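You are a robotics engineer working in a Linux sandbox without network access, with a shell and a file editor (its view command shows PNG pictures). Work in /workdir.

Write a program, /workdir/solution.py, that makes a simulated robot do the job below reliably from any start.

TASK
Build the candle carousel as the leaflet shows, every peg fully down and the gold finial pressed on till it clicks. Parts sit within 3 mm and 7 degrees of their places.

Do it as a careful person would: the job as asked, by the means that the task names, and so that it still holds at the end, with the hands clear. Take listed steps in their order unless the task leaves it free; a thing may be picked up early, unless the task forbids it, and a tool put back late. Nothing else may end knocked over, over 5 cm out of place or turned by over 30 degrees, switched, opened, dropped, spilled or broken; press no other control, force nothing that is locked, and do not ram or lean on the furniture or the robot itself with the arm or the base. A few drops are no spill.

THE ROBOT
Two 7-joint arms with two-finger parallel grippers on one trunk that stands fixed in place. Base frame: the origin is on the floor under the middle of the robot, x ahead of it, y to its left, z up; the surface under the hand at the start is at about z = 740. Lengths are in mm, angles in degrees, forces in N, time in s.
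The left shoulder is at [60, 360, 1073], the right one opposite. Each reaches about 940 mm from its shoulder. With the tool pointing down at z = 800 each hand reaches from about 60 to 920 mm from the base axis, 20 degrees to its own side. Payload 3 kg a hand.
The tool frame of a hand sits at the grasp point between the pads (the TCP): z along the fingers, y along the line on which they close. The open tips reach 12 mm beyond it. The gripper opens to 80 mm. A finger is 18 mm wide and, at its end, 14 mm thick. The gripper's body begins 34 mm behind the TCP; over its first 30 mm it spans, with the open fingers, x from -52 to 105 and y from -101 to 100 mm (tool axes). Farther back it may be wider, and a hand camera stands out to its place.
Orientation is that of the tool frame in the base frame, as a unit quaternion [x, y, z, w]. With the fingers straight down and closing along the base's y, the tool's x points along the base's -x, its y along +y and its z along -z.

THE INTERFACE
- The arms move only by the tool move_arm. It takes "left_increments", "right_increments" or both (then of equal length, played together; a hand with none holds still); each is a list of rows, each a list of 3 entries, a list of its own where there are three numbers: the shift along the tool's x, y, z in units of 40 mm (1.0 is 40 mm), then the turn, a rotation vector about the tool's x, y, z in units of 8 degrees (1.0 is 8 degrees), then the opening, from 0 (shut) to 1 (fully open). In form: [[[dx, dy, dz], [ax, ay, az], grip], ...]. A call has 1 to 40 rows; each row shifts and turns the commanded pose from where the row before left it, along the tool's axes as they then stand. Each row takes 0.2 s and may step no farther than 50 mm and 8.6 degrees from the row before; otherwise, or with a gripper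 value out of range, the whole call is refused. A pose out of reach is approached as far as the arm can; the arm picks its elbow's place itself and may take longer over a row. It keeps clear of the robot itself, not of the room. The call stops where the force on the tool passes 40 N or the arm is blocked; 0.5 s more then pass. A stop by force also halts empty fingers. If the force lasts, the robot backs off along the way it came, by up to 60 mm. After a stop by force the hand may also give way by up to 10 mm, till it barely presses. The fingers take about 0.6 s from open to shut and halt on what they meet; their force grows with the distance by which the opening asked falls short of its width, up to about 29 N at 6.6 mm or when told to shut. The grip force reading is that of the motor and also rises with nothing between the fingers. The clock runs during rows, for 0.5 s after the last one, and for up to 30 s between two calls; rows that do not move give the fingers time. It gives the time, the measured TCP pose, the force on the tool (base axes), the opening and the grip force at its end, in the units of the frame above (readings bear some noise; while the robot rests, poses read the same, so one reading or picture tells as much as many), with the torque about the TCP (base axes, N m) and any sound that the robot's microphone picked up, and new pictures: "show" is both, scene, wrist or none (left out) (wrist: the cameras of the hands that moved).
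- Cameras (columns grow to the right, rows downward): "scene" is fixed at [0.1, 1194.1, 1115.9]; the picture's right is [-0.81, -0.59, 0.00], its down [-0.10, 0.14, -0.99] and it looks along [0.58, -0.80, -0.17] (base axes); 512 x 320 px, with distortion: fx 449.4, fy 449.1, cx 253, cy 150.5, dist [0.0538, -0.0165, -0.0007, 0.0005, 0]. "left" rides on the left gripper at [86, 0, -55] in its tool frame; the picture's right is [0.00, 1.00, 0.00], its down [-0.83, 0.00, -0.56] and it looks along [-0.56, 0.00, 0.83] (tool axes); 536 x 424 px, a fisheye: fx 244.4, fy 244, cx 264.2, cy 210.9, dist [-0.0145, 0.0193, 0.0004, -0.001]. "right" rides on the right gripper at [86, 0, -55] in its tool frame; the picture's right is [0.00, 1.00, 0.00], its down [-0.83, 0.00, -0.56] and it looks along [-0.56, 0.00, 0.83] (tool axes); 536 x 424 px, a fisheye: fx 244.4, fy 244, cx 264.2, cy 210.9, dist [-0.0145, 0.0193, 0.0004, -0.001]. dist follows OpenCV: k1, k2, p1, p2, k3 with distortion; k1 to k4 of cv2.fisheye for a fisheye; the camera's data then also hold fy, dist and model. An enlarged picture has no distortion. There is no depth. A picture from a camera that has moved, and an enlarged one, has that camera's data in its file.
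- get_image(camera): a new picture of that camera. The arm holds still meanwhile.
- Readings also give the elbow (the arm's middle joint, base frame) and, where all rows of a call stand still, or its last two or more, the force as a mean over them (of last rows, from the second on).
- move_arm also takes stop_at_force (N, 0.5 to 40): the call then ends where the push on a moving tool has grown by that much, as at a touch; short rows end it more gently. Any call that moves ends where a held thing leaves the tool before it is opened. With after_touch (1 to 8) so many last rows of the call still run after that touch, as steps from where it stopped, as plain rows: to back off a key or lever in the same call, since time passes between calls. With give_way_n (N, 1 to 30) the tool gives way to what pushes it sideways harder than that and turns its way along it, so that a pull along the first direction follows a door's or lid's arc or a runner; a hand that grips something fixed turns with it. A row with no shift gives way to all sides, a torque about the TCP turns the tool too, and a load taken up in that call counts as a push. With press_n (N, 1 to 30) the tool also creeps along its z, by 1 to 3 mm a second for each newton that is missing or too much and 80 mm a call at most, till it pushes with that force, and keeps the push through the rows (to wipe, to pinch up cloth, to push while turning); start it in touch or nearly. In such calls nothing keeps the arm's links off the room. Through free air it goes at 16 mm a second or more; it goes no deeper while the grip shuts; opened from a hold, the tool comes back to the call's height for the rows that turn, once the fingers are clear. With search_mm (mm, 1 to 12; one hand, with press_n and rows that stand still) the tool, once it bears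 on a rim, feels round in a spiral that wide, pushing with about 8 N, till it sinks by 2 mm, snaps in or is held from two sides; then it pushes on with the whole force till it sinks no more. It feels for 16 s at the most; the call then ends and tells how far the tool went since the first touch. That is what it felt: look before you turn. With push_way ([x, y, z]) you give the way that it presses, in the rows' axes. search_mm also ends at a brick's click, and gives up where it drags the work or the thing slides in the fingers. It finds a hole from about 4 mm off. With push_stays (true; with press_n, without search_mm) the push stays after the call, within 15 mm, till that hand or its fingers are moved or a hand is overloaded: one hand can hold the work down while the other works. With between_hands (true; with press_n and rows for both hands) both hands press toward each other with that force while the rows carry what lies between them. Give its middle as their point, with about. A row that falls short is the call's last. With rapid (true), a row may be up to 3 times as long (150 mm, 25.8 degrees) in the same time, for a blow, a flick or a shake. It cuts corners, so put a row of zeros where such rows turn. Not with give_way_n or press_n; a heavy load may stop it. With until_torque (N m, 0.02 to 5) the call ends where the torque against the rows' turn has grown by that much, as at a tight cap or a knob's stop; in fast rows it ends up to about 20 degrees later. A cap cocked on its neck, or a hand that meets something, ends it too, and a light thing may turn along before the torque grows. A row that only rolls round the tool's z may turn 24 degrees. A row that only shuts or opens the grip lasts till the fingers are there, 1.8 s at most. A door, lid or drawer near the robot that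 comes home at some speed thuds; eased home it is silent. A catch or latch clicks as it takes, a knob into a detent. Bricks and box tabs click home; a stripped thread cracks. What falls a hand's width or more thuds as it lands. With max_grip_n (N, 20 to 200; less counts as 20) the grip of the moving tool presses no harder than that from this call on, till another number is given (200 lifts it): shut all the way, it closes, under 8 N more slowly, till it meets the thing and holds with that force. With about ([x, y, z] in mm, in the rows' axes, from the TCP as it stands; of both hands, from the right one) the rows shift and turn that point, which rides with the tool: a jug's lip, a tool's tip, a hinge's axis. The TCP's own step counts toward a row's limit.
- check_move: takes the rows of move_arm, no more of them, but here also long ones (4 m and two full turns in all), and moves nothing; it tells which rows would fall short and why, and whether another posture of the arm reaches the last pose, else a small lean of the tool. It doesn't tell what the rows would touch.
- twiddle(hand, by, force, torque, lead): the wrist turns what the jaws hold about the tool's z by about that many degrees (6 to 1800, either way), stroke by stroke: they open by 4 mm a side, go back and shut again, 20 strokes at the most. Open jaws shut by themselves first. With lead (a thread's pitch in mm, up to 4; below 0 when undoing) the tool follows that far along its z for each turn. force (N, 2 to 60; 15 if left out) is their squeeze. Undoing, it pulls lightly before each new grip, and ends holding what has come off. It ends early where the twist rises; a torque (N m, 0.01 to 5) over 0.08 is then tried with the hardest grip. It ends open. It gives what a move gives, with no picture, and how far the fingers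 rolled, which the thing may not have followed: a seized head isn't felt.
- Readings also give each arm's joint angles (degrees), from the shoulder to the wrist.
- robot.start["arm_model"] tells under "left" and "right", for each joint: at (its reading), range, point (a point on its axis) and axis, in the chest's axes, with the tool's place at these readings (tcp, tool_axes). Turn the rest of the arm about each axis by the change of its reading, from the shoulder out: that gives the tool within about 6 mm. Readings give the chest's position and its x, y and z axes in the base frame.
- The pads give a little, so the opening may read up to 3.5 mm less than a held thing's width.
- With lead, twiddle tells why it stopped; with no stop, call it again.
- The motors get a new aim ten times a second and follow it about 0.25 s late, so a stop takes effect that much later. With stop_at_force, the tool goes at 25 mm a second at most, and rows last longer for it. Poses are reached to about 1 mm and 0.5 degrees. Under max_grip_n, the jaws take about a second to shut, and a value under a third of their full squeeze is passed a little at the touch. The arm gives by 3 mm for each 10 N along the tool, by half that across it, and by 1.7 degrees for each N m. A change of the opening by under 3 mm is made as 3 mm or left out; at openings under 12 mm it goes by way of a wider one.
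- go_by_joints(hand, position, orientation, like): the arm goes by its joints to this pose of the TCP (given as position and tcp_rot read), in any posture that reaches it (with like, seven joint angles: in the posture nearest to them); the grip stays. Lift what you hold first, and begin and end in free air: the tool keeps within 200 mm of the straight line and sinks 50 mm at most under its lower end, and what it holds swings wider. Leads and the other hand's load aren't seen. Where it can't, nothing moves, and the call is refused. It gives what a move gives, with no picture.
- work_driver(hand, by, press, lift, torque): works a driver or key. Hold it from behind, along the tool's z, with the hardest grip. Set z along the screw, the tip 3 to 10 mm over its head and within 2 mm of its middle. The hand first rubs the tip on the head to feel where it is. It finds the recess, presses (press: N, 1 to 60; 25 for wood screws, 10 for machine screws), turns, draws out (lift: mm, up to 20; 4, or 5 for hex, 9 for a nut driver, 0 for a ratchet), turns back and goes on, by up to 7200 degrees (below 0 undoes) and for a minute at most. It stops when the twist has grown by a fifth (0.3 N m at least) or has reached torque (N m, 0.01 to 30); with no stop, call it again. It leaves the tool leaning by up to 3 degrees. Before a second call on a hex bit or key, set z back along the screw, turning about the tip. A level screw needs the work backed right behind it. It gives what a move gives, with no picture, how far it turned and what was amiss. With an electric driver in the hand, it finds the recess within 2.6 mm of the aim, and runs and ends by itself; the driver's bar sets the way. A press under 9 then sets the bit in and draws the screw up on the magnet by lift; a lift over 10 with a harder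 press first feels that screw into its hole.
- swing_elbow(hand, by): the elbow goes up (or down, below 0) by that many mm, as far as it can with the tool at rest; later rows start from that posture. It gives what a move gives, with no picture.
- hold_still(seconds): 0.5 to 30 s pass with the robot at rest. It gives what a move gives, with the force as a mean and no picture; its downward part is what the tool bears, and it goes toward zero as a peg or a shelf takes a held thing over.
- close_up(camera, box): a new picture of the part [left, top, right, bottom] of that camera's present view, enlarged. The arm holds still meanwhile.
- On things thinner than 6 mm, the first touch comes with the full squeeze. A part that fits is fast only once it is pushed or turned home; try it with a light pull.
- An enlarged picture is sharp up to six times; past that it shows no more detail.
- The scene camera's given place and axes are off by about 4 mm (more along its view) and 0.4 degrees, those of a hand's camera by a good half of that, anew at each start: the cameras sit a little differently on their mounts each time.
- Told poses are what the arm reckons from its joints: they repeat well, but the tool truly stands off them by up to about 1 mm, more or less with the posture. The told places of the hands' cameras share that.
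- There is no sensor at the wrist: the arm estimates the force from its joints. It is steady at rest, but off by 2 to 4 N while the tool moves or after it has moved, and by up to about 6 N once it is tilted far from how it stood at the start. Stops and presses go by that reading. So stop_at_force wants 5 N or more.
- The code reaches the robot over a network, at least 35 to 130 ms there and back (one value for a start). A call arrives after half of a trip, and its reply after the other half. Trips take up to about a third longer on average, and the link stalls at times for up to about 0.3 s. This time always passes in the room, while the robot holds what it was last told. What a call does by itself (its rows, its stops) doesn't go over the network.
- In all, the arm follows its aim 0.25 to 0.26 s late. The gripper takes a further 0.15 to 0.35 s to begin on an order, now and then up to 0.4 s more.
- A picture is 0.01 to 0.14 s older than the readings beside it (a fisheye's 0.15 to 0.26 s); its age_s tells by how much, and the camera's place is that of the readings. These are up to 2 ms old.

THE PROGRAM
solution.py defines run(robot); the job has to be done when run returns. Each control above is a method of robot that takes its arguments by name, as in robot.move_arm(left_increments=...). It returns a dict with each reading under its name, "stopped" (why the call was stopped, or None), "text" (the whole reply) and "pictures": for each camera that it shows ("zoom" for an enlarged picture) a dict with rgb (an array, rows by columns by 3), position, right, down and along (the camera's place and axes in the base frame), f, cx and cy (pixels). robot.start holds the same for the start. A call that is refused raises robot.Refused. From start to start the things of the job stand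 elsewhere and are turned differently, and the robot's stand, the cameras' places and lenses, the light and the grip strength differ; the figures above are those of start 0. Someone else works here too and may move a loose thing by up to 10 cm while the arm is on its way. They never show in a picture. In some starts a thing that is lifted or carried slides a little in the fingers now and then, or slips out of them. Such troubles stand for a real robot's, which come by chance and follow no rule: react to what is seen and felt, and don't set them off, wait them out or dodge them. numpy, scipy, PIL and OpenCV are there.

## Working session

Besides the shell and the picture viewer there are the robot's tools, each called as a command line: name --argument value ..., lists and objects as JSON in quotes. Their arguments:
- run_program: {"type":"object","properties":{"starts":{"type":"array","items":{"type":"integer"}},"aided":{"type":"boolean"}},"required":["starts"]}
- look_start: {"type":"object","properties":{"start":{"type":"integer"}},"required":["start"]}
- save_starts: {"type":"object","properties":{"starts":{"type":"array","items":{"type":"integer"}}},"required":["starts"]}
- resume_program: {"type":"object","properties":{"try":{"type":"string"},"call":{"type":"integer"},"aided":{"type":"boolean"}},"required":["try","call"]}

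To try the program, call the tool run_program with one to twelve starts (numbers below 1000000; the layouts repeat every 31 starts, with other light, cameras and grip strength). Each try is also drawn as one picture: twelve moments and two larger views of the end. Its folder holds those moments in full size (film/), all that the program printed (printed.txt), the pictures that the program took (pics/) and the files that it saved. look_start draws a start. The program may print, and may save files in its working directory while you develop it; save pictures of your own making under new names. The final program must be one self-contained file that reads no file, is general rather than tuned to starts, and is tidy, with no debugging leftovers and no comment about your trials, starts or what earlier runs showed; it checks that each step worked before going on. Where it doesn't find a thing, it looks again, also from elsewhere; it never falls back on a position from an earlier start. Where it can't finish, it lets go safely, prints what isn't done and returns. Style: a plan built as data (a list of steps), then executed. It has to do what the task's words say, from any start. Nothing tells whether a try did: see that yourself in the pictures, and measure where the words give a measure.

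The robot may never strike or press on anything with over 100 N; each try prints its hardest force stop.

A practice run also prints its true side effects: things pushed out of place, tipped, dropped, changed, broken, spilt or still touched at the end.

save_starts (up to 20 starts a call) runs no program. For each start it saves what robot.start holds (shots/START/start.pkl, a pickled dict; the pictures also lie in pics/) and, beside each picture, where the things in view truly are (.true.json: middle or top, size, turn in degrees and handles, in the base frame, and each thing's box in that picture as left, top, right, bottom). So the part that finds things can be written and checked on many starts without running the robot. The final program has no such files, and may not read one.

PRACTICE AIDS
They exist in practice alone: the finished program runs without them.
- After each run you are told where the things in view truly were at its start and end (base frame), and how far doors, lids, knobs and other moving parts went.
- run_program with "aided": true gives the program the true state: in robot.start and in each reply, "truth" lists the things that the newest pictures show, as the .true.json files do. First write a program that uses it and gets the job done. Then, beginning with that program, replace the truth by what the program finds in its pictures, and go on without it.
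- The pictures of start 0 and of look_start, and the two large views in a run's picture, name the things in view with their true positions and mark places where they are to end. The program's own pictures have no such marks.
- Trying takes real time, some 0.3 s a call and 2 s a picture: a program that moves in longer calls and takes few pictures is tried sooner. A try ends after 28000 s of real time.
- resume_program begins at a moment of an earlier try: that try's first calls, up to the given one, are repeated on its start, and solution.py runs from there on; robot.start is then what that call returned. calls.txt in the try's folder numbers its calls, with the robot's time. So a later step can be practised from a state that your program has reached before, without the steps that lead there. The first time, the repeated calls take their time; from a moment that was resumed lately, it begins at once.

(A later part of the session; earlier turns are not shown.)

```bash
cd /workdir; cat src/d_*.py src/e_*.py src/f_*.py
```

```text
# ---------------------------------------------------------------- pictures

MOUNT = shift(85.7, 0, -55) @ turn('y', -34.15) @ turn('z', 90)
OPPONENT = np.array([[1 / 3, 1 / 3, 1 / 3], [1.5, -1.5, 0], [0, -1.5, 1.5]], np.float32)


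WAYS = 8
# For each ink the range of log brightness over its surroundings, of log red / green and of log blue / green.
INKS = {WOOD: ((-2, 2), (0.02, 0.36), (-0.45, -0.14)), RED: ((-3, 2), (0.42, 3), (-0.35, 0.3)),
        GREEN: ((-3, 2), (-3, -0.15), (-0.6, -0.12)), GOLD: ((-3, 2), (0.08, 0.7), (-3, -0.55)),
        WHITE: ((-0.2, 3), (-0.03, 0.15), (-0.12, 0.06)), BLACK: ((-4, 0), (-0.05, 0.1), (-0.06, 0.11)),
        STEEL: ((-3, 3), (-0.15, 0.2), (-0.2, 0.15)), BLUE: ((-1, 1), (-0.26, -0.1), (0.1, 0.24))}


def sample(image, uv):
    uv = np.ascontiguousarray(uv, np.float32)
    flat = uv.reshape(-1, uv.shape[-2], 2)
    out = cv2.remap(image, flat, None, cv2.INTER_LINEAR, borderMode=cv2.BORDER_REPLICATE)
    return out.reshape(uv.shape[:-1] + image.shape[2:])


def camera_pose(picture):
    axes = np.column_stack([picture['right'], picture['down'], picture['along']])
    return pose(Rotation.from_matrix(axes).as_matrix(), picture['position'])


class View:
    """A picture with its camera's pose and the solids of the hand that took it."""

    def __init__(self, picture, T, hand=NOTHING, tool=None):
        self.picture, self.T, self.hand, self.tool = picture, T, hand, tool
        self.eye, self.f = T[:3, 3], picture['f']
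        self.size = np.array(picture['rgb'].shape[1::-1])
        self.rgb = picture['rgb'].astype(np.float32)
        self.blurred = {}

    def within(self, frame):
        """The same view, told in the axes of another frame."""
        view = copy(self)
        view.T, view.hand = inv(frame) @ self.T, place_planes(inv(frame), self.hand)
        view.eye = view.T[:3, 3]
        return view

    def project(self, points):
        p = (np.asarray(points, float) - self.eye) @ self.T[:3, :3]
        pic = self.picture
        if pic.get('model') == 'fisheye':
            r = np.hypot(p[..., 0], p[..., 1]) + 1e-9
            t = np.arctan2(r, p[..., 2])
            scale = t * (1 + sum(k * t ** (2 * i + 2) for i, k in enumerate(pic['dist']))) / r
        else:
            scale = 1 / np.maximum(p[..., 2], 1e-3)
        return p[..., :2] * scale[..., None] * (pic['f'], pic.get('fy', pic['f'])) + (pic['cx'], pic['cy'])

    def holds(self, uv, margin=3):
        return ((uv > margin) & (uv < self.size - 1 - margin)).all(-1)

    def scale(self, point):
        """Pixels to the millimetre at a point."""
        return self.f / max((point - self.eye) @ self.T[:3, 2], 0.5 * norm(point - self.eye))

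    def level(self, blur):
        blur = round(2 * np.log2(max(blur, 0.7))) / 2
        if blur not in self.blurred:
            self.blurred[blur] = cv2.GaussianBlur(cv2.transform(self.rgb, OPPONENT), (0, 0), 2 ** blur)
        return self.blurred[blur]

    @cached_property
    def colour(self):
        r, g, b = cv2.split(np.log(cv2.GaussianBlur(self.rgb, (0, 0), 1) + 10))
        light = (r + g + b) / 3
        return light - cv2.blur(light, (161, 161)), r - g, b - g

    @cached_property
    def paint(self):
        """For each ink, how well each pixel matches it."""
        def match(ranges):
            off = [(c - np.clip(c, *r)) / s for c, r, s in zip(self.colour, ranges, (0.25, 0.05, 0.05))]
            return np.exp(-0.5 * sum(o * o for o in off))
        return np.stack([match(INKS[ink]) for ink in sorted(INKS)])

    @cached_property
    def gaps(self):
        """For each direction, how far each pixel is from an edge that runs that way."""
        image = self.level(1)
        slopes = np.stack([cv2.Sobel(image, -1, *d) * np.float32([1, 0.5, 0.5]) for d in ((1, 0), (0, 1))])
        grain = cv2.medianBlur(np.uint8(np.minimum(5 * norm(slopes, axis=0).max(2), 255)), 41) / 5
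        dx, dy = 100 * slopes / np.maximum(0.08 * (image[..., 0] + 20), 2.2 * grain)[..., None]
        edge = cv2.Canny(dx.astype(np.int16), dy.astype(np.int16), 100, 180, L2gradient=True) > 0
        way = np.arctan2(2 * (dx * dy).sum(2), (dx * dx - dy * dy).sum(2)) / (2 * np.pi) * WAYS
        masks = [np.uint8(~edge | (np.abs(wrap(way - k, WAYS)) > 0.9)) for k in range(WAYS)]
        return np.stack([cv2.distanceTransform(mask, cv2.DIST_L2, 3) for mask in masks])

    def look_up(self, maps, layers, points):
        u, v = np.moveaxis(np.clip(self.project(points) + 0.5, 0, self.size - 1).astype(int), -1, 0)
        return maps[layers, v, u]

    def visible(self, points, solids):
        keep = self.holds(self.project(points))
        keep[keep] = ~hidden(points[keep], self.eye, np.concatenate([solids, self.hand]))
        return keep


def mosaic(wide, tiles, centre, half, pitch):
    """A picture straight down from the wide view's place, pieced together from it and its enlarged tiles."""
    count, f = int(2 * half / pitch), (wide.eye[2] - centre[2]) / pitch
    cx, cy = (wide.eye[:2] - centre[:2]) * (1, -1) / pitch + count / 2
    u, v = np.meshgrid(np.arange(count), np.arange(count))
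    points = np.stack([wide.eye[0] + (u - cx) * pitch, wide.eye[1] - (v - cy) * pitch, u * 0 + centre[2]], -1)
    coarse = sample(wide.rgb, wide.project(points))
    rgb, total = coarse * 1e-3, np.full((count, count, 1), 1e-3)
    for tile in tiles:
        uv = tile.project(points)
        weight = np.clip(np.minimum(uv - 2, tile.size - 3 - uv).min(-1, keepdims=True) / 30, 0, 1)
        patch = sample(tile.rgb, uv) * weight
        rgb, total = rgb + patch * (coarse * weight).sum((0, 1)) / (patch.sum((0, 1)) + 1), total + weight
    return View({'rgb': rgb / total, 'f': f, 'cx': cx, 'cy': cy}, pose(at=wide.eye) @ turn('x', 180), wide.hand)


def trace(view, rows, reach):
    """Looks across each model edge for the picture's edge: its place, normal, offset and strength."""
    uv = view.project(rows[:, :3])
    along = unit(view.project(rows[:, :3] + 0.1 * rows[:, 3:6]) - uv)
    across = along[:, ::-1] * (-1, 1)
    step = max(0.7, reach / 5)
    s = np.arange(-12, 13) * step
    grid = uv[:, None] + s[None, :, None] * across[:, None]
    image = view.level(0.7 * step)
    lines = [sample(image, grid + k * 1.5 * step * along[:, None]) for k in (-1, 0, 1)]
    mean = sum(lines) / 3
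    change = norm(mean[:, 2:] - mean[:, :-2], axis=2)
    slant = norm(lines[2] - lines[0], axis=2)[:, 1:-1] / 1.5
    left, mid, right = change[:, :-2], change[:, 1:-1], change[:, 2:]
    clean = np.maximum(mid - slant[:, 1:-1], 0) * (mid >= left) * (mid > right) / (mean[:, 2:-2, 0] + 20)
    strength = clean ** 2 / (clean ** 2 + 0.06 ** 2)
    offset = s[2:-2] + step * 0.5 * (left - right) / np.minimum(left - 2 * mid + right, -1e-6) * (clean > 0)
    best = (strength * np.exp(-0.5 * (offset / reach) ** 2)).argmax(1)
    pick = np.arange(len(uv)), best
    return uv + offset[pick][:, None] * across, across, offset[pick], strength[pick]


def placed(rows, T, count):
    """At most so many of the rows of point, directions and ink, moved by T."""
    rows = rows[np.linspace(0, len(rows) - 1, min(count, len(rows))).astype(int)]
    return np.hstack([carry(T, rows[:, :3]), rows[:, 3:6] @ T[:3, :3].T, rows[:, -1:]])


def edges_in(view, shape, T, solids, count=900):
    """The model's edge points that the view can see."""
    rows = placed(shape.outline(carry(inv(T), view.eye)), T, count)
    return rows[view.visible(rows[:, :3], np.concatenate([place_planes(T, shape.solids), solids]))]


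def rate(shape, poses, views, reach, solids=NOTHING, count=100):
    """How well the pictures bear out each of some poses that lie near the first one, from 0 to 1."""
    T, moves = poses[0], poses @ inv(poses[0])
    edge, paint, edge_count, paint_count = np.zeros(len(poses)), np.zeros(len(poses)), 0, 0
    for view in views:
        rows = edges_in(view, shape, T, solids, count)
        if len(rows) < 3:
            continue
        along = view.project(rows[:, :3] + 0.1 * rows[:, 3:6]) - view.project(rows[:, :3])
        ways = np.round(np.arctan2(along[:, 0], -along[:, 1]) / np.pi * WAYS).astype(int) % WAYS
        gaps = view.look_up(view.gaps, ways, carry(moves, rows[:, :3])) / max(reach * view.scale(rows[0, :3]), 1)
        edge, edge_count = edge + (1 / (1 + gaps * gaps)).sum(1), edge_count + len(rows)
        facing = np.sum(shape.skin[:, 3:6] * unit(carry(inv(T), view.eye) - shape.skin[:, :3]), 1) > 0.3
        rows = placed(shape.skin[facing], T, count // 2)
        rows = rows[view.visible(rows[:, :3], np.concatenate([place_planes(T, shape.solids), solids]))]
        paint = paint + view.look_up(view.paint, rows[:, 6].astype(int), carry(moves, rows[:, :3])).sum(1)
        paint_count += len(rows)
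    return edge / (edge_count + 0.1 * count) * (0.2 + 0.8 * paint / (paint_count + 1))


def polish(shape, T, views, spreads, slack, solids=NOTHING):
    """A random search round T in ever smaller spreads (mm); slack caps its steps (mm, degrees)."""
    random = np.random.default_rng(0)
    for spread in spreads:
        arms = carry(T, shape.skin[::5, :3]) - carry(T, shape.middle)
        inertia, axes = np.linalg.eigh(np.eye(3) * np.sum(arms * arms) - arms.T @ arms)
        steps = random.normal(size=(300, 6)) * spread * (np.arange(300) > 0)[:, None]
        steps[:, 3:] = steps[:, 3:] * np.minimum(np.degrees(np.sqrt(len(arms) / inertia)), 5) @ axes.T
        steps *= np.minimum(1, np.array(slack) / steps.std(0))

        def moved(step):
            return pose(at=step[..., :3]) @ spin(step[..., 3:], carry(T, shape.middle)) @ T
        score = rate(shape, moved(steps), views, 0.6 * spread, solids, 160)
        T = moved(steps[np.argsort(-score)[:5]].mean(0))
    return T


def fit(shape, T, views, reaches, slack, solids=NOTHING, expected=None, middle=None):
    """The pose near T at which the model's edges lie on the pictures' edges.

    slack (mm, degrees) is how far it is likely to be from the expected pose, turning about its middle.
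    """
    start, middle = T if expected is None else expected, shape.middle if middle is None else middle
    prior = np.diag(1 / np.array(slack, float) ** 2)
    for reach in reaches:
        matches = []
        for view in views:
            rows = edges_in(view, shape, T, solids)
            if len(rows) > 5:
                scale = view.scale(carry(T, middle))
                spot, across, _, strength = trace(view, rows, max(reach * scale, 1.0))
                matches.append((view, carry(inv(T), rows[:, :3]), spot, across, strength, max(reach * scale / 2, 0.6)))
        for _ in range(3):
            pivot = carry(T, middle)
            H = prior.copy()
            pull = prior @ np.concatenate([carry(start, middle) - pivot, rotation_of(start @ inv(T))])
            for view, points, spot, across, strength, spread in matches:
                P = carry(T, points)
                uv = view.project(P)
                slope = np.sum((view.project(P + 0.01 * np.eye(3)[:, None]) - uv) * across, 2).T / 0.01
                J = np.hstack([slope, np.radians(np.cross(P - pivot, slope))])
                miss = np.sum((spot - uv) * across, 1)
                weight = strength / (1 + (miss / spread) ** 2) ** 2 / (2 * spread) ** 2
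                H += J.T @ (J * weight[:, None])
                pull += J.T @ (miss * weight)
            step = np.linalg.solve(H, pull)
            T = shift(*step[:3]) @ spin(step[3:], pivot) @ T
    return T


def locate(shape, T, views, solids, slack, wide, middle=None):
    """The score and the pose of a thing that should be within slack of T, but may have shifted by the wide slack."""
    found = []
    for start, bonus in ((T, 0.06), (polish(shape, T, views, (4, 3, 2, 1.4, 1, 0.7), wide, solids), 0)):
        P = fit(shape, start, views, (1.5, 1, 0.6, 0.4, 0.3)[not bonus:], slack, solids, middle=middle)
        found.append((rate(shape, P[None], views, 0.4, solids, 300)[0], bonus, P))
    return max(found, key=lambda row: row[0] + row[1])[::2]


# ---------------------------------------------------------------- the hand

CAMERA = Shape(4).block(np.vstack([corners((25,), (-14, 14), (-105, -80)), corners((80, 108), (-15, 15), (-80, -45))]), BLACK)


def pads_shape(width):
    """The finger pads, with those edges that the hand's own camera sees sharply."""
    shape = Shape(0.5)
    for side in (-1, 1):
        shape.box(0, side * (width / 2 + 4.5), 8.5, 3.5, -4.6, 9.1, BLACK)
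    shape.edges = shape.edges[:0]
    for ends in (((-9, 1, -5.1), (-9, 8, -5.1)), ((9, 1, 9.65), (9, 8.5, 9.65)),
                 ((9, 9.28, -4.6), (9, 9.28, 9.1)), ((-8.5, 8.24, -5.1), (8, 8.24, -5.1))):
        for side in (-1, 1):
            shape.wire(*[(x, side * (width / 2 + y), z) for x, y, z in ends])
    return shape


@cache
def hand_shape(width):
    """The hand and wrist in the tool frame, with the fingers (the first four solids) that far apart."""
    shape, w = Shape(3), width / 2
    for side in (-1, 1):
        shape.block(corners((-9, 9), (side * w, side * (w + 14.5)), (-7, 12)), BLACK)
        shape.block(np.vstack([corners((-9, 9), (side * (w + 8), side * (w + 15)), (-3,)),
                               corners((-10.5, 10.5), (side * (w + 14), side * (w + 26)), (-20, -35))]), WHITE)
    shape.step = 5
    shape.block(np.vstack([corners((-20, 20), (-101, 101), (-34,)), corners((-28, 28), (-101, 101), (-105,))]), WHITE)
    shape.box(-40, 0, 12, 17, -82, -41, BLACK).box(0, 0, 30, 88, -145, -105, WHITE)
    shape.block(prism(ring(57, 12), -270, -105), WHITE)
    return shape


@cache
def hand_points(width):
    """Points all over the hand and its camera."""
    points = np.vstack([rows[:, :3] for shape in (hand_shape(width), CAMERA) for rows in (shape.edges, shape.skin)])
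    tips = corners((-9, 0, 9), [side * (width / 2 + y) for side in (-1, 1) for y in (0, 7, 14.5)], (12,))
    grain = np.where(points[:, 2:] > -30, 3, np.where(points[:, 2:] > -110, 7, 20))
    return np.vstack([tips, points[np.unique(np.hstack([points // grain, grain]), axis=0, return_index=True)[1]]])


# ---------------------------------------------------------------- the arms

UPPER_ARM, FOREARM, WRIST_OFFSET, HAND_LENGTH = 326.6, 392.8, 88, 207
LONGEST = 714    # the distance from shoulder to wrist that is not to be passed


class Trouble(Exception):
    """A step did not go as it should."""


def across(v, axis):
    return v - axis * np.sum(v * axis, -1, keepdims=True)


class Arm:
    """One arm: its reach, its moves, its fingers and its camera."""

    def __init__(self, robot, side):
        self.robot, self.side, self.reading = robot, side, robot.start
        self.sign = 1 if side == 'left' else -1
        chest = pose(np.transpose(robot.start['chest axes']), robot.start['chest position'])
        self.shoulder = carry(chest, robot.start['arm_model'][side]['point'][0])
        self.lens, self.mount, self.opening = robot.start['pictures'][side], MOUNT, self.width()
        self.aim = self.told()               # the pose that the arm has last been told to hold
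        self.load, self.hold = None, None    # the thing in the fingers, and the grip on it
        self.failures = []                   # poses at which something went wrong
        self.heard = ''

    def read(self, name):
        return np.array(self.reading[f'{self.side}_{name}'], float)

    def told(self):
        return pose(Rotation.from_quat(self.read('tcp_rot')).as_matrix(), self.read('position'))

    def width(self):
        return float(self.read('width'))

    # Reach

    def wrist(self, T):
        """With the elbow up: the place of the wrist, and the way from there along the forearm."""
        z = T[..., :3, 2]
        back = T[..., :3, 3] - HAND_LENGTH * z
        forearm = self.shoulder - back
        for _ in range(3):
            inward = self.shoulder - back - WRIST_OFFSET * unit(across(forearm, z))
            span = norm(inward, axis=-1, keepdims=True)
            rise = np.arccos(np.clip((FOREARM ** 2 + span ** 2 - UPPER_ARM ** 2) / (2 * FOREARM * span), -1, 1)) + 0.2
            forearm = np.cos(rise) * unit(inward) + np.sin(rise) * unit(across(UP, unit(inward)))
        return self.shoulder - inward, forearm

    def posture(self, T):
        """The wrist's distance from the shoulder, its bend, and the winding of the last joint."""
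        wrist, forearm = self.wrist(T)
        x, y = np.sum(forearm * T[..., :3, 0], -1), np.sum(forearm * T[..., :3, 1], -1)
        winding = wrap(np.degrees(np.arctan2(y, x)) + 45 * self.sign) - 45 * self.sign
        return norm(wrist - self.shoulder, axis=-1), angle(-forearm, T[..., :3, 2]), winding

    def strain(self, T):
        """How near the poses are to the arm's limits; infinite beyond them."""
        span, bend, winding = self.posture(T)
        nearness = np.stack([(span - LONGEST) / 50 + 1, (400 - span) / 110, (50 - bend) / 35, (bend - 115) / 35,
                             (np.abs(winding + 45 * self.sign) - 100) / 55])
        return np.where(nearness.max(0) < 1, 1.5 * np.sum(np.maximum(nearness, 0) ** 2, 0), np.inf)

    def drawn_in(self, T):
        """The poses, drawn toward the shoulder where the arm is too short for them."""
        inward = self.shoulder - self.wrist(T)[0]
        return pose(at=unit(inward) * np.maximum(norm(inward, axis=-1, keepdims=True) - LONGEST - 2, 0)) @ T

    # Moves

    def split(self, T):
        """A pose as position, lean and a yaw that is counted the way the last joint winds."""
        lean, out = swing(-UP, T[:3, 2]), T[:3, 3] - self.shoulder
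        near = np.degrees(np.arctan2(out[1], out[0])) + self.posture(T)[2]
        return np.array([*T[:3, 3], *lean, near + wrap(heading(spin(-lean) @ T @ DOWN) - near)])

    def line(self, start, end, pace=45.0):
        """Poses from start to end, a row's length apart."""
        a, b = self.split(start), self.split(end)
        if apart(start, end)[1] < 20:
            b[6] = a[6] + wrap(b[6] - a[6])
        count = int(np.ceil(max(norm((b - a)[:3]) / pace, norm((b - a)[3:]) / min(pace, 7.5), 1)))
        v = a + (b - a) * np.linspace(0, 1, count + 1)[1:, None]
        return pose(at=v[:, :3]) @ spin(v[:, 3:6]) @ turn('z', v[:, 6]) @ DOWN

    def path(self, stops, pace=45.0):
        return np.concatenate([self.line(a, b, pace) for a, b in zip([self.aim, *stops], stops)])

    def rows(self, path):
        steps = inv(np.concatenate([[self.aim], path[:-1]])) @ path
        grip = float(np.clip(self.opening / 80, 0, 1))
        rows = [[(step[:3, 3] / 40).tolist(), (rotation_of(step) / 8).tolist(), grip] for step in steps]
        return {f'{self.side}_increments': rows}

    def reaches(self, *stops):
        path = self.path(stops)
        reply = self.robot.check_move(**self.rows(path[::-1 - (len(path) - 1) // 40][::-1]))
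        if 'fall short' in reply['text']: LOG.append(('   ' + reply['text'][:260], 0, stops[-1], 'reach'))  #DEV
        return 'fall short' not in reply['text']

    def note(self, reply, T):
        """Takes in the reply to a move to T; tells whether the tool got there."""
        self.reading, self.heard = reply, self.heard + str(reply.get('heard', ''))
        miss = inv(T) @ self.told()
        arrived = not reply['stopped'] and norm(miss[:3, 3]) < 5 and norm(rotation_of(miss)) < 4
        self.aim = T @ pose(at=miss[:3, 3] / 4) @ spin(rotation_of(miss) / 4) if arrived else self.told()
        if self.load and self.width() < max(0.4 * self.hold['width'], self.hold['width'] - 12):
            self.load.state, self.load.T, self.load = 'lost', self.told(), None
            raise Trouble(f'a part slipped out of the {self.side} hand')
        return arrived

    def go(self, *stops, pace=45.0, **options):
        """Moves through the poses; tells whether it got to the last one."""
        path = self.path(stops, pace)
        parts = [path[first:first + 40] for first in range(0, len(path), 40)]
        return all(self.note(self.robot.move_arm(**self.rows(part), **options), part[-1]) for part in parts)

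    def swing_to(self, T):
        """Goes to a pose by the joints, in a plain elbow-up posture; tells whether it got there."""
        out = T[:3, 3] - self.shoulder
        span, bend, winding = self.posture(T)
        like = [np.degrees(np.arctan2(out[1], out[0])), (span - 480) / 4, 0, 140 - (span - 400) / 3, 0, 180 - bend, winding]
        try:
            reply = self.robot.go_by_joints(hand=self.side, position=T[:3, 3].tolist(), like=[float(q) for q in like],
                                            orientation=Rotation.from_matrix(T[:3, :3]).as_quat().tolist())
        except self.robot.Refused:
            return False
        arrived = self.note(reply, T)
        self.aim = self.told()
        return arrived

    def lower(self, level, force, pace=2.0):
        """Goes straight down to a level, or till it bears on something with that force; gives the level it got to."""
        for _ in range(4):
            before = self.told()[2, 3]
            if self.go(raised(self.aim, level - self.aim[2, 3]), pace=pace, stop_at_force=force):
                break
            if before - self.told()[2, 3] < 0.8:
                break
        return self.told()[2, 3]

    def fingers(self, opening):
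        self.opening = opening
        self.go(self.aim)

    def points(self):
        """Points all over the hand and what it holds, in the tool's axes."""
        load = [carry(inv(self.hold['held']), self.load.kind.points[::4])] if self.load else []
        return np.vstack([hand_points(round(self.width())), *load])

    # The camera

    def seen(self, picture):
        tool = camera_pose(picture) @ inv(MOUNT)
        return View(picture, tool @ self.mount, place_planes(tool, hand_shape(round(self.width())).solids), tool)

    def view(self):
        return self.seen(self.robot.get_image(camera=self.side)['pictures'][self.side])

    def zoom(self, points):
        """An enlarged picture that takes in the points."""
        wide = View(self.lens, self.told() @ self.mount)
        uv = np.clip(wide.project(points), 0, wide.size)
        middle, half = (uv.min(0) + uv.max(0)) / 2, np.maximum(np.ptp(uv, axis=0) / 2, 30)
        box = np.clip([middle - half, middle + half + 1], 0, wide.size).astype(int).ravel().tolist()
        return self.seen(self.robot.close_up(camera=self.side, box=box)['pictures']['zoom'])

    def station(self, centre, distance):
        """A pose from which the camera looks down on a point, past the fingers."""
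        stands = pose(at=centre) @ turn('y', np.arange(15, -45, -5)) @ DOWN
        stands = stands @ shift(*(distance * np.array([0.31, 0, -0.95]) - MOUNT[:3, 3]))
        return self.drawn_in(stands[np.argmin(np.minimum(self.strain(stands), 9) + 0.07 * np.arange(len(stands)))])

    def calibrate(self):
        """Finds how the camera truly sits, from the finger pads in its picture, if they show well."""
        self.fingers(44)
        width = self.width()
        pads, view = pads_shape(width), self.zoom(carry(self.told(), corners((-14, 14), (-38, 38), (-12, 14))))
        view.hand = NOTHING
        T = polish(pads, view.tool, [view], (4, 3, 2, 1, 0.5), (4, 4, 4, 0.01, 0.01, 0.01))
        T = fit(pads, T, [view], (0.6, 0.4, 0.2, 0.15, 0.15), (4, 4, 4, 0.1, 0.1, 0.15))
        self.fingers(80)
        LOG.append(('pads', rate(pads, T[None], [view], 0.25)[0], inv(view.tool) @ T, 'calibrate'))  #DEV
        if rate(pads, T[None], [view], 0.25)[0] > 0.6:
            self.mount = inv(T) @ view.T

    def sheet(self, centre, half):
        """A sharp picture of the square of table round a point."""
        quarters = [corners((-15 * i, half * i), (-15 * j, half * j), (0,)) for i in (-1, 1) for j in (-1, 1)]
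        tiles = quarters if half > 150 else [np.vstack(quarters)]
        return mosaic(self.view(), [self.zoom(centre + tile) for tile in tiles], centre, half, 0.6)
```

```bash
cd /workdir; cat src/g_*.py src/h_*.py src/i_*.py src/j_*.py
```

```text
# ---------------------------------------------------------------- the kinds of things

FREE, FLAT = (6, 6, 6, 20, 20, 20), (6, 6, 0.3, 0.2, 0.2, 10)


@dataclass(eq=False)
class Kind:
    """What all things of one sort share."""
    name: str
    shape: Shape
    count: int
    fold: int            # it looks the same after 1 / fold of a turn; 0 for a round thing
    key: tuple           # a point in it and that point's ink, to tell where to search
    rests: np.ndarray    # the ways it comes to rest
    pitch: float = 3.0   # the search's step
    slack: tuple = FREE
    yaws: float = 360    # the range of headings that is searched

    @cached_property
    def points(self):
        return np.vstack([self.shape.skin[:, :3], self.shape.edges[:, :3]])

    @cached_property
    def radius(self):
        return norm(self.points - self.shape.middle, axis=1).max()

    @cached_property
    def resting(self):
        """Its poses on a surface at height 0, with the key point over the origin."""
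        poses = []
        for rest in self.rests:
            points, key = carry(rest, self.points), carry(rest, self.key[:3])
            span = self.yaws if abs(rest[2, 2]) < 0.999 or self.fold == 1 else 360 / self.fold if self.fold else 1
            step = np.degrees(1.7 * self.pitch / norm((points - key)[:, :2], axis=1).max())
            yaws = turn('z', np.arange(-span / 2, span / 2, step))
            poses.append(yaws @ shift(-key[0], -key[1], -points[:, 2].min()) @ rest)
        return np.concatenate(poses)


def tipped(*degrees, axis='y'):
    return turn(axis, np.array(degrees, float))


LEAFLET = Kind('leaflet', leaflet_shape(), 1, 1, (30, 0, 55, WHITE), tipped(0), 12, FLAT, 50)
LEFT_TRAY = Kind('left tray', left_tray_shape(), 1, 1, (-30, 20, 8, WOOD), tipped(0), 12, FLAT)
RIGHT_TRAY = Kind('right tray', right_tray_shape(), 1, 1, (0, -20, 8, WOOD), tipped(0), 12, FLAT)
PLINTH = Kind('plinth', plinth_shape(), 1, 3, (60, 35, 20, WOOD), tipped(0), 6, FLAT)
TURNTABLE = Kind('turntable', turntable_shape(), 1, 3, (0, 0, 25, GREEN), tipped(0, 18, 110), 6)
SNOWMAN = Kind('snowman', snowman_shape(), 3, 0, (0, 0, 22, WHITE), tipped(0, 68, 94))
PILLAR = Kind('pillar', pillar_shape(), 3, 0, (0, 0, 52, RED), tipped(0, 90))
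CANDLE = Kind('candle', candle_shape(), 3, 0, (0, 0, 35, WHITE), tipped(0, 90))
CANOPY = Kind('canopy', canopy_shape(), 1, 3, (0, 0, 8, WOOD), tipped(0), 5)
HUB = Kind('hub', hub_shape(), 1, 6, (0, 0, 12, RED), tipped(0, 14, 90, 162), 4)
FINIAL = Kind('finial', finial_shape(), 1, 0, (0, 0, 24, GOLD), tipped(0, 84))
VANE = Kind('vane', vane_shape(), 6, 1, (50, 0, 5, WOOD),
            tipped(8, -5, 3, 0, -7, -6) @ tipped(-31, -81, 158, 131, 90, -125, axis='x'), 4.5)
FITTINGS = LEAFLET, LEFT_TRAY, RIGHT_TRAY, PLINTH
PARTS = TURNTABLE, HUB, PILLAR, CANOPY, FINIAL, SNOWMAN, CANDLE, VANE

# Where the trays hold parts, and how well a picture must bear out that one is there.
HOLDERS = {TURNTABLE: (LEFT_TRAY, product(shift(85, 66, 9), round_about(12)[:4]), 0.4),
           PILLAR: (LEFT_TRAY, shift([-115, -60, -5], 90, 9), 0.15),
           CANOPY: (LEFT_TRAY, shift([5], -52, 16), 0.4),
           CANDLE: (RIGHT_TRAY, shift([-115, -65, -15], -60, 8.5), 0.2),
           VANE: (RIGHT_TRAY, shift(np.arange(-125, 126, 50), 110, 23.6) @ turn('z', -90) @ turn('y', 3), 0.38)}


# ---------------------------------------------------------------- what is where

TABLE = 740.0
CORNER, CELLS = np.array([250, -900]), np.array([1000, 1800])


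@dataclass(eq=False)
class Thing:
    kind: Kind
    T: np.ndarray
    state: str = 'loose'    # or 'held' or 'built'
    base: 'Thing' = None    # what it has been set into

    @property
    def middle(self):
        return carry(self.T, self.kind.shape.middle)

    @property
    def points(self):
        return carry(self.T, self.kind.points)


def cells(points):
    """The points' places in a map of the table, one cell to the millimetre."""
    return tuple(np.moveaxis(np.clip(points[..., :2] - CORNER, 0, CELLS - 1).astype(int), -1, 0))


def disc(radius):
    return cv2.getStructuringElement(cv2.MORPH_ELLIPSE, (2 * int(radius) + 1,) * 2)


def relief(things):
    """The map of the height of whatever is uppermost."""
    heights = np.full(CELLS, TABLE, np.float32)
    for thing in things:
        points = thing.points
        np.maximum.at(heights, cells(points), points[:, 2])
    return cv2.morphologyEx(heights, cv2.MORPH_CLOSE, np.ones((5, 5), np.uint8))


def solids_of(things, near, within=120):
    close = [t for t in things if norm((t.middle - near)[:2]) < t.kind.radius + within]
    return np.concatenate([NOTHING] + [place_planes(t.T, t.kind.shape.solids) for t in close])


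def surfaced(kind, T, eye, others):
    """The pose, brought toward the eye if it is sunk into the table or a tray."""
    points, floor = carry(T, kind.points), TABLE
    for tray in others:
        if tray.kind in (LEFT_TRAY, RIGHT_TRAY) and kind not in FITTINGS:
            floor = floor + 8 * (np.abs(carry(inv(tray.T), points)[:, :2]) < (146, 126)).all(1)
    way = eye - points.mean(0)
    return pose(at=way / max(way[2], 0.5 * norm(way)) * max(0, (floor - 1 - points[:, 2]).max())) @ T


def refine(kind, T, views, others, spread, slack):
    """How well the pictures bear out the best pose near T, and that pose."""
    solids = solids_of(others, carry(T, kind.shape.middle))
    T = polish(kind.shape, T, views, spread * 0.7 ** np.arange(1 + np.log(0.75 / spread) // np.log(0.7)), slack, solids)
    T = fit(kind.shape, T, views, (1.0, 0.6), np.array(slack) / 3, solids)
    shown = max(view.visible(carry(T, kind.points[::9]), solids).mean() for view in views)
    score = rate(kind.shape, T[None], views, 0.8, solids, 300)[0] * min(1, shown / 0.6) * (1 - 0.2 * (T[2, 2] < -0.4))
    return score, surfaced(kind, T, np.mean([view.eye for view in views], 0), others)


def distinct(kind, poses, count):
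    """The first so many of the poses that differ from each other."""
    chosen, marks = [], kind.points[::len(kind.points) // 8] * ((1, 1, 1) if kind.fold else (0, 0, 1))
    for T in poses:
        if all(norm(carry(T, marks) - carry(other, marks), axis=1).mean() > 2 * kind.pitch for other in chosen):
            chosen.append(T)
        if len(chosen) == count:
            break
    return chosen


class Scene:
    """The table and the things that have been found on it."""

    def __init__(self):
        self.things, self.table = [], np.ones(CELLS, np.uint8)

    def all(self, *kinds, state=None):
        return [t for t in self.things if t.kind in kinds and state in (None, t.state)]

    def but(self, *things):
        return [t for t in self.things if t not in things and t.state != 'held']

    def move(self, thing, T):
        """Gives a thing a new pose; what is built on it goes along."""
        for other in self.things:
            if other.base is thing:
                self.move(other, T @ inv(thing.T) @ other.T)
        thing.T = T

    def find_table(self, views):
        """Marks the table's top: the outline round its blue."""
        points = np.dstack([*(np.indices(CELLS // 2) * 2 + CORNER[:, None, None] + 1), np.full(CELLS // 2, TABLE)])
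        blue = sum(view.look_up(view.paint, BLUE, points) * view.holds(view.project(points)) for view in views)
        blue = cv2.morphologyEx(cv2.morphologyEx(np.uint8(blue > 0.6), cv2.MORPH_OPEN, disc(4)), cv2.MORPH_CLOSE, disc(20))
        _, labels, stats, _ = cv2.connectedComponentsWithStats(blue)
        large = np.uint8((stats[labels, 4] > 0.2 * stats[1:, 4].max()) & (labels > 0))
        self.table = cv2.fillConvexPoly(self.table * 0, 2 * cv2.convexHull(cv2.findNonZero(large)), 1)

    def guesses(self, kind, views, things):
        """The resting poses of a kind that the pictures bear out best."""
        spots = np.mgrid[0:CELLS[0]:kind.pitch, 0:CELLS[1]:kind.pitch].reshape(2, -1).T + CORNER
        spots = spots[cv2.dilate(self.table, disc(8))[cells(spots)] > 0]
        floor = relief([t for t in things if t.kind in FITTINGS and kind not in FITTINGS])[cells(spots)]
        spots = np.column_stack([spots, floor])[floor < TABLE + 40]
        likely = np.zeros(len(spots), bool)
        for height in np.unique(carry(kind.resting, kind.key[:3])[:, 2].round()):
            keys = spots + height * UP
            for view in views:
                paint = view.look_up(view.paint, kind.key[3], keys + prism(ring(8, 5), 0, 0)[:5, None]).max(0)
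                keep = view.holds(view.project(keys)) & (paint > 0.5) & ~likely
                for thing in things:
                    keep[keep] = ~hidden(keys[keep] + 6 * UP, view.eye, place_planes(thing.T, thing.kind.shape.solids))
                likely |= keep
        spots, found = spots[likely], []
        block = np.unique(spots[:, :2] // (40 * kind.pitch), axis=0, return_inverse=True)[1]
        for i in np.unique(block):
            group = spots[block == i]
            group = group[np.argsort(norm(group - group.mean(0), axis=1))]
            for rest in kind.resting:
                poses = pose(at=group) @ rest
                score = rate(kind.shape, poses, views, 0.6 * kind.pitch, count=60) * (1 - 0.2 * (rest[2, 2] < -0.4))
                found.append((score.max(), poses[score.argmax()]))
        return [T for _, T in sorted(found, key=lambda pair: -pair[0])]

    def is_taken(self, kind, T):
        """Whether the pose is off the table or runs into something that has been found."""
        others = [t for t in self.but() if (t.kind in FITTINGS) == (kind in FITTINGS)]
        solids, points = solids_of(others, carry(T, kind.shape.middle), kind.radius), carry(T, kind.shape.skin[::7, :3])
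        gap = depths(solids, points).min(0, initial=99)
        return (gap < 2).mean() > 0.3 or (gap < -3).mean() > 0.04 or self.table[cells(points)].mean() < 0.45

    def accept(self, kind, poses, views, spread, slack, least):
        """Refines the poses and keeps the best as things."""
        rated = [refine(kind, T, views, self.but(), spread, slack) for T in poses]
        for score, T in sorted(rated, key=lambda pair: -pair[0]):
            if not self.is_taken(kind, T): LOG.append((kind.name, score, T, len(self.all(kind)) < kind.count and score > least))  #DEV
            if score > least and len(self.all(kind)) < kind.count and not self.is_taken(kind, T):
                self.things.append(Thing(kind, T))

    def review(self, thing, views):
        """Corrects a thing's pose from close pictures; drops it and tells so if it is not there."""
        kind, others = thing.kind, self.but(thing)
        score, thing.T = refine(kind, thing.T, views, others, 2, FREE)
        LOG.append((kind.name, score, thing.T, 'review'))  #DEV
        if score < 0.45 or (kind is VANE and thing.T[2, 2] < 0.99):
            guesses = [T for T in self.guesses(kind, views, others) if norm(carry(T, kind.shape.middle) - thing.middle) < 30]
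            rated = [refine(kind, T, views, others, kind.pitch, FREE) for T in distinct(kind, guesses, 10)]
            score, thing.T = max(rated + [(score, thing.T)], key=lambda pair: pair[0])
            LOG.append((kind.name, score, thing.T, 'again'))  #DEV
        if score < 0.3:
            self.things.remove(thing)
            return False
        thing.T = fit(kind.shape, thing.T, views, (0.5, 0.3), FREE, solids_of(others, thing.middle))
        return True

    def search(self, kind, views, least=0.27):
        """Adds the things of a kind that are still missing and that the pictures show; tells if all are known."""
        tray, holders, enough = HOLDERS.get(kind, (None, (), 0))
        self.accept(kind, [t.T @ holder for t in self.all(tray) for holder in holders], views, 1.5, FLAT, enough)
        missing = kind.count - len(self.all(kind))
        if missing:
            guesses = (T for T in self.guesses(kind, views, self.but())[:400] if not self.is_taken(kind, T))
            self.accept(kind, distinct(kind, guesses, 8 + 8 * missing), views, kind.pitch, kind.slack, least)
        return len(self.all(kind)) == kind.count
LOG=[]  #DEV


# ---------------------------------------------------------------- ways to hold the parts

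# The tool's pose in the part's axes as the fingers begin to close, and once the part has come to rest in them.
GRIP = np.dtype([('tool', float, (4, 4)), ('held', float, (4, 4)), ('width', int), ('opening', int), ('cost', float)])
FLIPS = round_about(2)
ANY, STEEP = np.arange(-90, 91, 15), np.arange(-45, 46, 15)


def across_axis(height, width, fold=0, cost=0.0, pitches=ANY, backs=(0, 3, 6), frame=SAME):
    """Grips across a turned part's axis; pitched ones are also drawn back from it, for a part that lies."""
    frames = turn('z', np.arange(0, 360 / fold if fold else 1, 15)) @ shift(z=height) @ frame
    return [(tool, tool, width, width + 10, cost + (back / 7) ** 2)
            for pitch in pitches for back in (backs if abs(pitch) >= 30 else backs[:1])
            for tool in frames @ shift(back * np.sign(pitch)) @ turn('y', pitch) @ DOWN @ shift(z=-2)]


def across_bar(frames, width, cost=0.0, rolls=(0,), backs=(0, 3, 6), pitches=STEEP):
    """Grips that close along a frame's y and come from its z; a rolled one lets the bar turn square as it closes."""
    grips = []
    for pitch, back, roll in combinations(pitches, backs, rolls):
        tails = shift(z=back) @ turn('y', pitch) @ DOWN @ shift(z=-2) @ FLIPS
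        grips += [(tool, held, width, max(width + 10, 19) + abs(roll) // 4, cost + (back / 7) ** 2 + (roll / 13) ** 2)
                  for tool, held in zip(product(frames, turn('x', roll), tails), product(frames, tails))]
    return grips


def by_tenon():
    """Grips on the two ends of a vane's tenon, with the inner finger just clear of the bar."""
    grips = []
    for pitch in ANY:
        c, s = np.cos(np.radians(pitch)), abs(np.sin(np.radians(pitch)))
        tcp = shift(np.sign(pitch) * max(0, 12 * s - 9 * c - 2.5), 0, 1.5 + 12 * c + 9 * s)
        tools = turn('x', 180) @ turn('z', 90) @ tcp @ turn('y', pitch) @ DOWN @ FLIPS
        grips += [(tool, tool, 10, 20, 1.5) for tool in tools]
    return grips


BLADE = shift(86, 0, 4.7) @ tipped(-60, 120, axis='x') @ shift(z=9)
FAMILIES = {
    PLINTH: [across_bar(turn('z', 60) @ shift(74, 0, 31) @ round_about(24)[:12], 21, backs=(0,))],
    TURNTABLE: [across_axis(122, 6, 3, 0.3, STEEP, (0,)), across_axis(70, 12, 3, 0, ANY, (0,))],
    SNOWMAN: [across_axis(42, 19), across_axis(22, 23, cost=0.5),
              across_bar(shift(z=30) @ turn('x', 90), 60, 2, backs=(3, 6), pitches=(-15, 0, 15))],
    PILLAR: [across_axis(85, 17), across_axis(52, 17, cost=0.2)],
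    CANDLE: [across_axis(43, 13), across_axis(30, 13, cost=0.3)],
    CANOPY: [across_bar(shift(44, 0, 6), 25, backs=(0, 3))],
    HUB: [across_axis(15, 56, 6, backs=(0,)), across_axis(9, 56, 6, 1, STEEP, (0,), DOWN)],
    FINIAL: [across_axis(25, 20)],
    VANE: [across_bar(shift([13, 18, 23], 0, 5), 9, 0, (0, -9, 9, -18, 18)),
           across_bar(shift(20, 0, 5) @ tipped(90, -90, 180, axis='x'), 10, 0.5, backs=(3, 6), pitches=(-30, 0, 30)),
           across_bar(BLADE, 2, 0, (0, -10, 10, -20, 20), (0, 3), (-30, 0, 30)), by_tenon()]}


@cache
def grips_of(kind):
    """The grips on a kind of part in which only the pads touch it."""
    def is_clear(grip):
        solids = np.concatenate([hand_shape(int(grip['width'])).solids, CAMERA.solids])
        gaps = depths(solids, carry(inv(grip['held']), kind.points[::3])).min(1)
        return gaps[:4].min() > -0.7 and gaps[4:].min() > 4
    grips = np.array(sum(FAMILIES[kind], []), GRIP)
    return grips[[is_clear(grip) for grip in grips]]


def likenesses(kind):
    """The turns after which a part looks the same."""
    return round_about(kind.fold or 24)


def levelled(kind, T):
    """The same pose; a round part's is turned about its axis so that its y is level."""
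    return T if kind.fold else T @ turn('z', np.degrees(np.arctan2(T[2, 1], T[2, 0])))


# ---------------------------------------------------------------- the plan

@dataclass(eq=False)
class Step:
    """One line of the leaflet: the parts of a kind go into their seats in a base."""
    kind: Kind
    base: Kind
    seats: np.ndarray    # the parts' poses in the base's axes
    depth: float         # how far a part goes in
    gap: float = 20      # the height over the hole from which the camera sees both
    push: float = 12     # the force that seats it (N)
    clicks: bool = False


def in_ring(radius, count, start, z):
    return round_about(count, start) @ shift(radius, 0, z)


PLAN = [Step(TURNTABLE, PLINTH, in_ring(0, 1, 0, 8), 12, gap=45),
        Step(SNOWMAN, TURNTABLE, in_ring(30, 3, 60, 15), 10),
        Step(PILLAR, PLINTH, in_ring(68, 3, 0, 8), 12),
        Step(CANDLE, PLINTH, in_ring(74, 3, 60, 20), 13),
        Step(CANOPY, PLINTH, in_ring(0, 1, 0, 100), 48, gap=30),
        Step(HUB, PLINTH, in_ring(0, 1, 30, 130), 18, gap=45),
        Step(FINIAL, HUB, in_ring(0, 1, 0, 24), 9, push=34, clicks=True),
        Step(VANE, HUB, in_ring(19, 6, 0, 24), 12)]


def seats_of(scene, step):
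    """The seats of a step in the base frame, upright."""
    base = scene.all(step.base)[0]
    return pose(at=(base.T @ step.seats)[:, :3, 3]) @ turn('z', heading(base.T) + heading(step.seats))


def free_seats(scene, step):
    built = scene.all(step.kind, state='built')
    return np.array([T for T in seats_of(scene, step) if all(norm((T - t.T)[:3, 3]) > 9 for t in built)])


# ---------------------------------------------------------------- choosing a grasp

class Room:
    """The space that the things leave for a hand that comes from above."""

    def __init__(self, things):
        maps = [relief(things)]
        for growth in (1, 2, 3, 4, 5):
            maps.append(cv2.dilate(maps[-1], disc(growth)))
        self.maps = np.stack(maps[1:])

    def rise(self, poses, points, level=-1):
        """How far the poses must rise for the points to pass over everything."""
        P = carry(poses, points)
        return (self.maps[level][cells(P)] - P[..., 2]).max()

    def crowding(self, poses, points):
        """A cost for how near the hand's points come to things; infinite where they would touch."""
        P, body = carry(poses.astype(np.float32), points.astype(np.float32)), points[:, 2] < -33
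        (i, j), cost = cells(P), np.zeros(len(poses))
        for level, price in ((2, 0.3), (1, 1.0), (0, np.inf)):
            margin = np.where(body, 4 + 3 * level, 0.7 + 0.8 * level)
            cost[(self.maps[level + 2 * body, i, j] + margin > P[..., 2]).any(1)] = price
        return cost

    def cost(self, arm, poses, grips, cost, around=None):
        """Adds to a cost that of each pose (one row for each grip); around also holds the part that is gripped."""
        tilt = angle(poses[..., :3, 2], -UP)
        cost = cost + np.maximum(arm.strain(poses), arm.strain(raised(poses, 50)))
        cost += np.where(tilt < 91, 0.6 * (tilt / 45) ** 2, np.inf)
        for failure in arm.failures:
            cost += 2 * (norm((poses - failure)[..., :3, :] / (0.4, 0.4, 0.4, 25), axis=(-2, -1)) < 1)
        wrist, forearm = arm.wrist(poses)
        for centre in (wrist, wrist + 120 * forearm):
            rim = centre[..., None, :] + np.vstack([prism(ring(65, 12), -45, -45)[:12], prism(ring(30, 6), -75, -75)[:6]])
            cost[(self.maps[-1][cells(rim)] > rim[..., 2]).any(-1)] = np.inf
        for width, opening in np.unique(grips[['width', 'opening']]).tolist():
            closed = hand_points(width)
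            for room, points in ((self, closed[closed[:, 2] > -33]), (around or self, hand_points(opening))):
                todo = np.isfinite(cost) & ((grips['width'] == width) & (grips['opening'] == opening))[:, None]
                batches = np.array_split(poses[todo], 1 + todo.sum() // 200)
                cost[todo] += np.concatenate([room.crowding(batch, points) for batch in batches])
        return cost


@dataclass(eq=False)
class Grasp:
    thing: Thing
    arm: Arm
    grip: np.void
    tool: np.ndarray
    seat: np.ndarray    # the seat that it is meant for


def hands_clear(between, first, second):
    """Whether one hand keeps clear of another at each of some poses in that other's axes."""
    clear = np.ones(len(between), bool)
    for fingers, gap in ((True, 6), (False, 18)):
        tree = cKDTree(first[(first[:, 2] > -33) == fingers])
        for back in (0, 20, 45):
            distance = tree.query(carry(between[clear] @ shift(z=-back), second), distance_upper_bound=35)[0]
            clear[clear] = (distance > gap + 12 * (second[:, 2] < -33)).all(1)
    return clear


def blindness(step, grip):
    """A cost for how badly the camera sees the mouth of the hole past the part and the fingers."""
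    mouth, camera = (step.kind.points[:, 2].min() - step.gap) * UP, grip['held'] @ MOUNT
    solids = np.concatenate([step.kind.shape.solids, place_planes(grip['held'], hand_shape(int(grip['width'])).solids)])
    sight = camera[:3, 3] - mouth
    slope = angle(sight, UP)
    unseen = hidden(mouth[None], camera[:3, 3], solids)[0] or angle(-sight, camera[:3, 2]) > 45
    return 4 * unseen + ((slope - np.clip(slope, 30, 75)) / 15) ** 2


TURNINGS = product(spin(np.array([(x, y, 0) for x in range(-90, 91, 15) for y in range(-45, 46, 15)])), round_about(24), DOWN)
ONE_PASS, DETOUR = 7, 11    # the costs of handing a vane over from its blade, and of any other change of grip


class Planner:
    """Weighs the ways to take the parts of a step and to set them in."""

    def __init__(self, scene, arms, step):
        self.scene, self.arms, self.step, self.room = scene, arms, step, Room(scene.but())
        self.grips, self.seats = grips_of(step.kind), free_seats(scene, step)
        self.onward = cache(self.onward)

    def settings(self, arm, grips):
        """For each grip and free seat, the least cost of setting the part in, and the part's pose then."""
        turns = likenesses(self.step.kind)
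        tools = product(self.seats, turns)[None] @ grips['held'][:, None]
        own = np.array([blindness(self.step, grip) if grip['width'] > 5 else np.inf for grip in grips])
        cost = self.room.cost(arm, tools, grips, own[:, None]).reshape(len(grips), len(self.seats), -1)
        return cost.min(2), self.seats @ turns[cost.argmin(2)]

    def onward(self, arm):
        """For each grip and free seat, the cost of getting a part that is held so into that seat."""
        _, first, index = np.unique(self.grips['held'].round(3) + 0.0, axis=0, return_index=True, return_inverse=True)
        cost = self.settings(arm, self.grips[first])[0][index.ravel()]
        return np.minimum(cost, np.where(self.grips['width'] < 3, ONE_PASS, DETOUR)[:, None])

    def takings(self, thing, last=None):
        """For each arm and grip, the least cost of taking the thing, and the tool's pose then."""
        others = self.scene.but(thing)
        room, around = Room(others), Room(others + [thing])
        tools = product(levelled(thing.kind, thing.T), likenesses(thing.kind))[None] @ self.grips['tool'][:, None]
        cost = np.array([room.cost(arm, tools, self.grips, self.grips['cost'][:, None], around) for arm in self.arms])
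        if last:
            cost += np.minimum(apart(last.tool, tools)[1] / 40, 1.5)
            cost[int(last.arm is self.arms[0])] += 1.5
        return cost.min(2), tools[np.arange(len(tools)), cost.argmin(2)]

    def choose(self, things, last=None):
        """The best grasp that leaves good seats for the other things; it keeps near the last one, if given."""
        taking, tools = map(np.array, zip(*[self.takings(thing, last) for thing in things]))
        total = taking[..., None] + np.array([self.onward(arm) for arm in self.arms])
        if last:
            total += 2 * (apart(self.seats, last.seat)[0] > 9)
        best = np.minimum(total.min((1, 2)), 30)
        t, s = min(zip(*linear_sum_assignment(best ** 2)), key=lambda pair: best[pair])
        a, g = np.unravel_index(total[t, ..., s].argmin(), taking[t].shape)
        return Grasp(things[t], self.arms[a], self.grips[g], tools[t, a, g], self.seats[s]) if best[t, s] < 30 else None

    def seat_for(self, arm, wanted):
        """The pose in which to set in the part that is held, in the wanted seat if that can be done."""
        (cost,), (poses,) = self.settings(arm, arm.hold[None])
        if cost.min() > DETOUR + 2:
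            return None
        return poses[np.argmin(cost + 3 * (apart(poses, wanted)[0] > 9))]

    def handover(self, giver):
        """The giver's pose and the other hand's grip for passing a part on, if that brings it nearer to its seat."""
        taker, turns = self.arms[giver is self.arms[0]], likenesses(self.step.kind)
        square = np.isclose(self.grips['tool'], self.grips['held']).all((1, 2))
        onward = self.onward(taker).min(1)
        cost = np.where(square & (onward < DETOUR), onward + self.grips['cost'], np.inf)
        own = np.vstack([hand_points(int(giver.hold[name])) for name in ('width', 'opening')])
        plinth = self.scene.all(PLINTH)[0].T[:3, 3]
        meetings = shift(plinth[0], plinth[1] - np.copysign(170, plinth[1] - giver.load.T[1, 3]), 1030) @ TURNINGS
        best = np.inf, None
        for g in np.argsort(cost)[:np.isfinite(cost).sum()]:
            if cost[g] + 1 > best[0]:
                break
            taken = self.grips[[g] * len(turns)]
            taken['tool'] = taken['held'] = turns @ taken['tool']
            between = inv(giver.hold['held']) @ taken['tool']
            for k in np.flatnonzero(hands_clear(between, own, hand_points(int(self.grips[g]['opening'])))):
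                tools = meetings @ between[k]
                facing = unit(tools[:, :3, 2] - meetings[:, :3, 2])[:, 1] * giver.sign
                total = cost[g] + 4 * (1 - facing) + np.where((facing > 0.6) & (tools[:, 2, 2] < 0.1), 0, np.inf)
                for arm, poses in ((giver, meetings), (taker, tools)):
                    total += np.maximum(arm.strain(poses), arm.strain(poses @ shift(z=-100))) + (1 + poses[:, 2, 2]) ** 2
                if total.min() < best[0]:
                    best = total.min(), (meetings[total.argmin()], taken[k])
        return best[1]

    def spots(self, arm, kind, count=3):
        """Flat places within easy reach, well away from anything tall."""
        heights = self.room.maps[0]
        level = cv2.morphologyEx(heights, cv2.MORPH_GRADIENT, np.ones((3, 3))) < 1
        flat = cv2.distanceTransform(np.uint8(level & (heights < TABLE + 10)) & cv2.erode(self.scene.table, disc(35)), cv2.DIST_L2, 5)
        free = cv2.distanceTransform(np.uint8(heights < TABLE + 35), cv2.DIST_L2, 5)
        places = np.mgrid[0:CELLS[0]:10, 0:CELLS[1]:10].reshape(2, -1).T + CORNER
        at = cells(places)
        merit = (np.minimum(flat[at], kind.radius + 30) + 0.3 * np.minimum(free[at], 150)
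                 - 0.2 * np.maximum(norm(places - arm.shoulder[:2], axis=1) - 580, 0) - 1000 * (flat[at] < kind.radius))
        spots = []
        while len(spots) < count and merit.max() > -500:
            spots.append([*places[merit.argmax()], heights[at][merit.argmax()]])
            merit[norm(places - spots[-1][:2], axis=1) < 90] = -1000
        return np.reshape(spots, (-1, 3))

    def layings(self, arm):
        """Poses in which the part that is held can be laid down, the easiest for the hand first."""
        kind, poses = arm.load.kind, []
        for rest in kind.rests[-1:] if kind.fold == 0 else kind.rests[:2]:
            middle, low = carry(rest, kind.shape.middle), carry(rest, kind.points)[:, 2].min()
            lying = shift(-middle[0], -middle[1], -low) @ rest
            poses.append(product(pose(at=self.spots(arm, kind)), round_about(8), lying))
        poses = np.concatenate(poses)[:, None] @ likenesses(kind)
        cost = self.room.cost(arm, raised(poses, 2) @ arm.hold['held'], arm.hold[None].repeat(len(poses)), 0)
        poses, cost = poses[np.arange(len(poses)), cost.argmin(1)], cost.min(1)
        order = np.argsort(cost)[:np.isfinite(cost).sum()]
        return poses[order], cost[order]

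    def best_laying(self, arm):
        """The pose in which to lay down the part that is held, so as to take it again in a better grip."""
        poses, cost = (column[:16] for column in self.layings(arm))
        onward = np.array([self.onward(a).min(1) for a in self.arms])
        later = [min(30, (self.takings(Thing(arm.load.kind, T))[0] + onward).min()) for T in poses]
        return poses[np.argmin(cost + later)] if len(poses) else None
```

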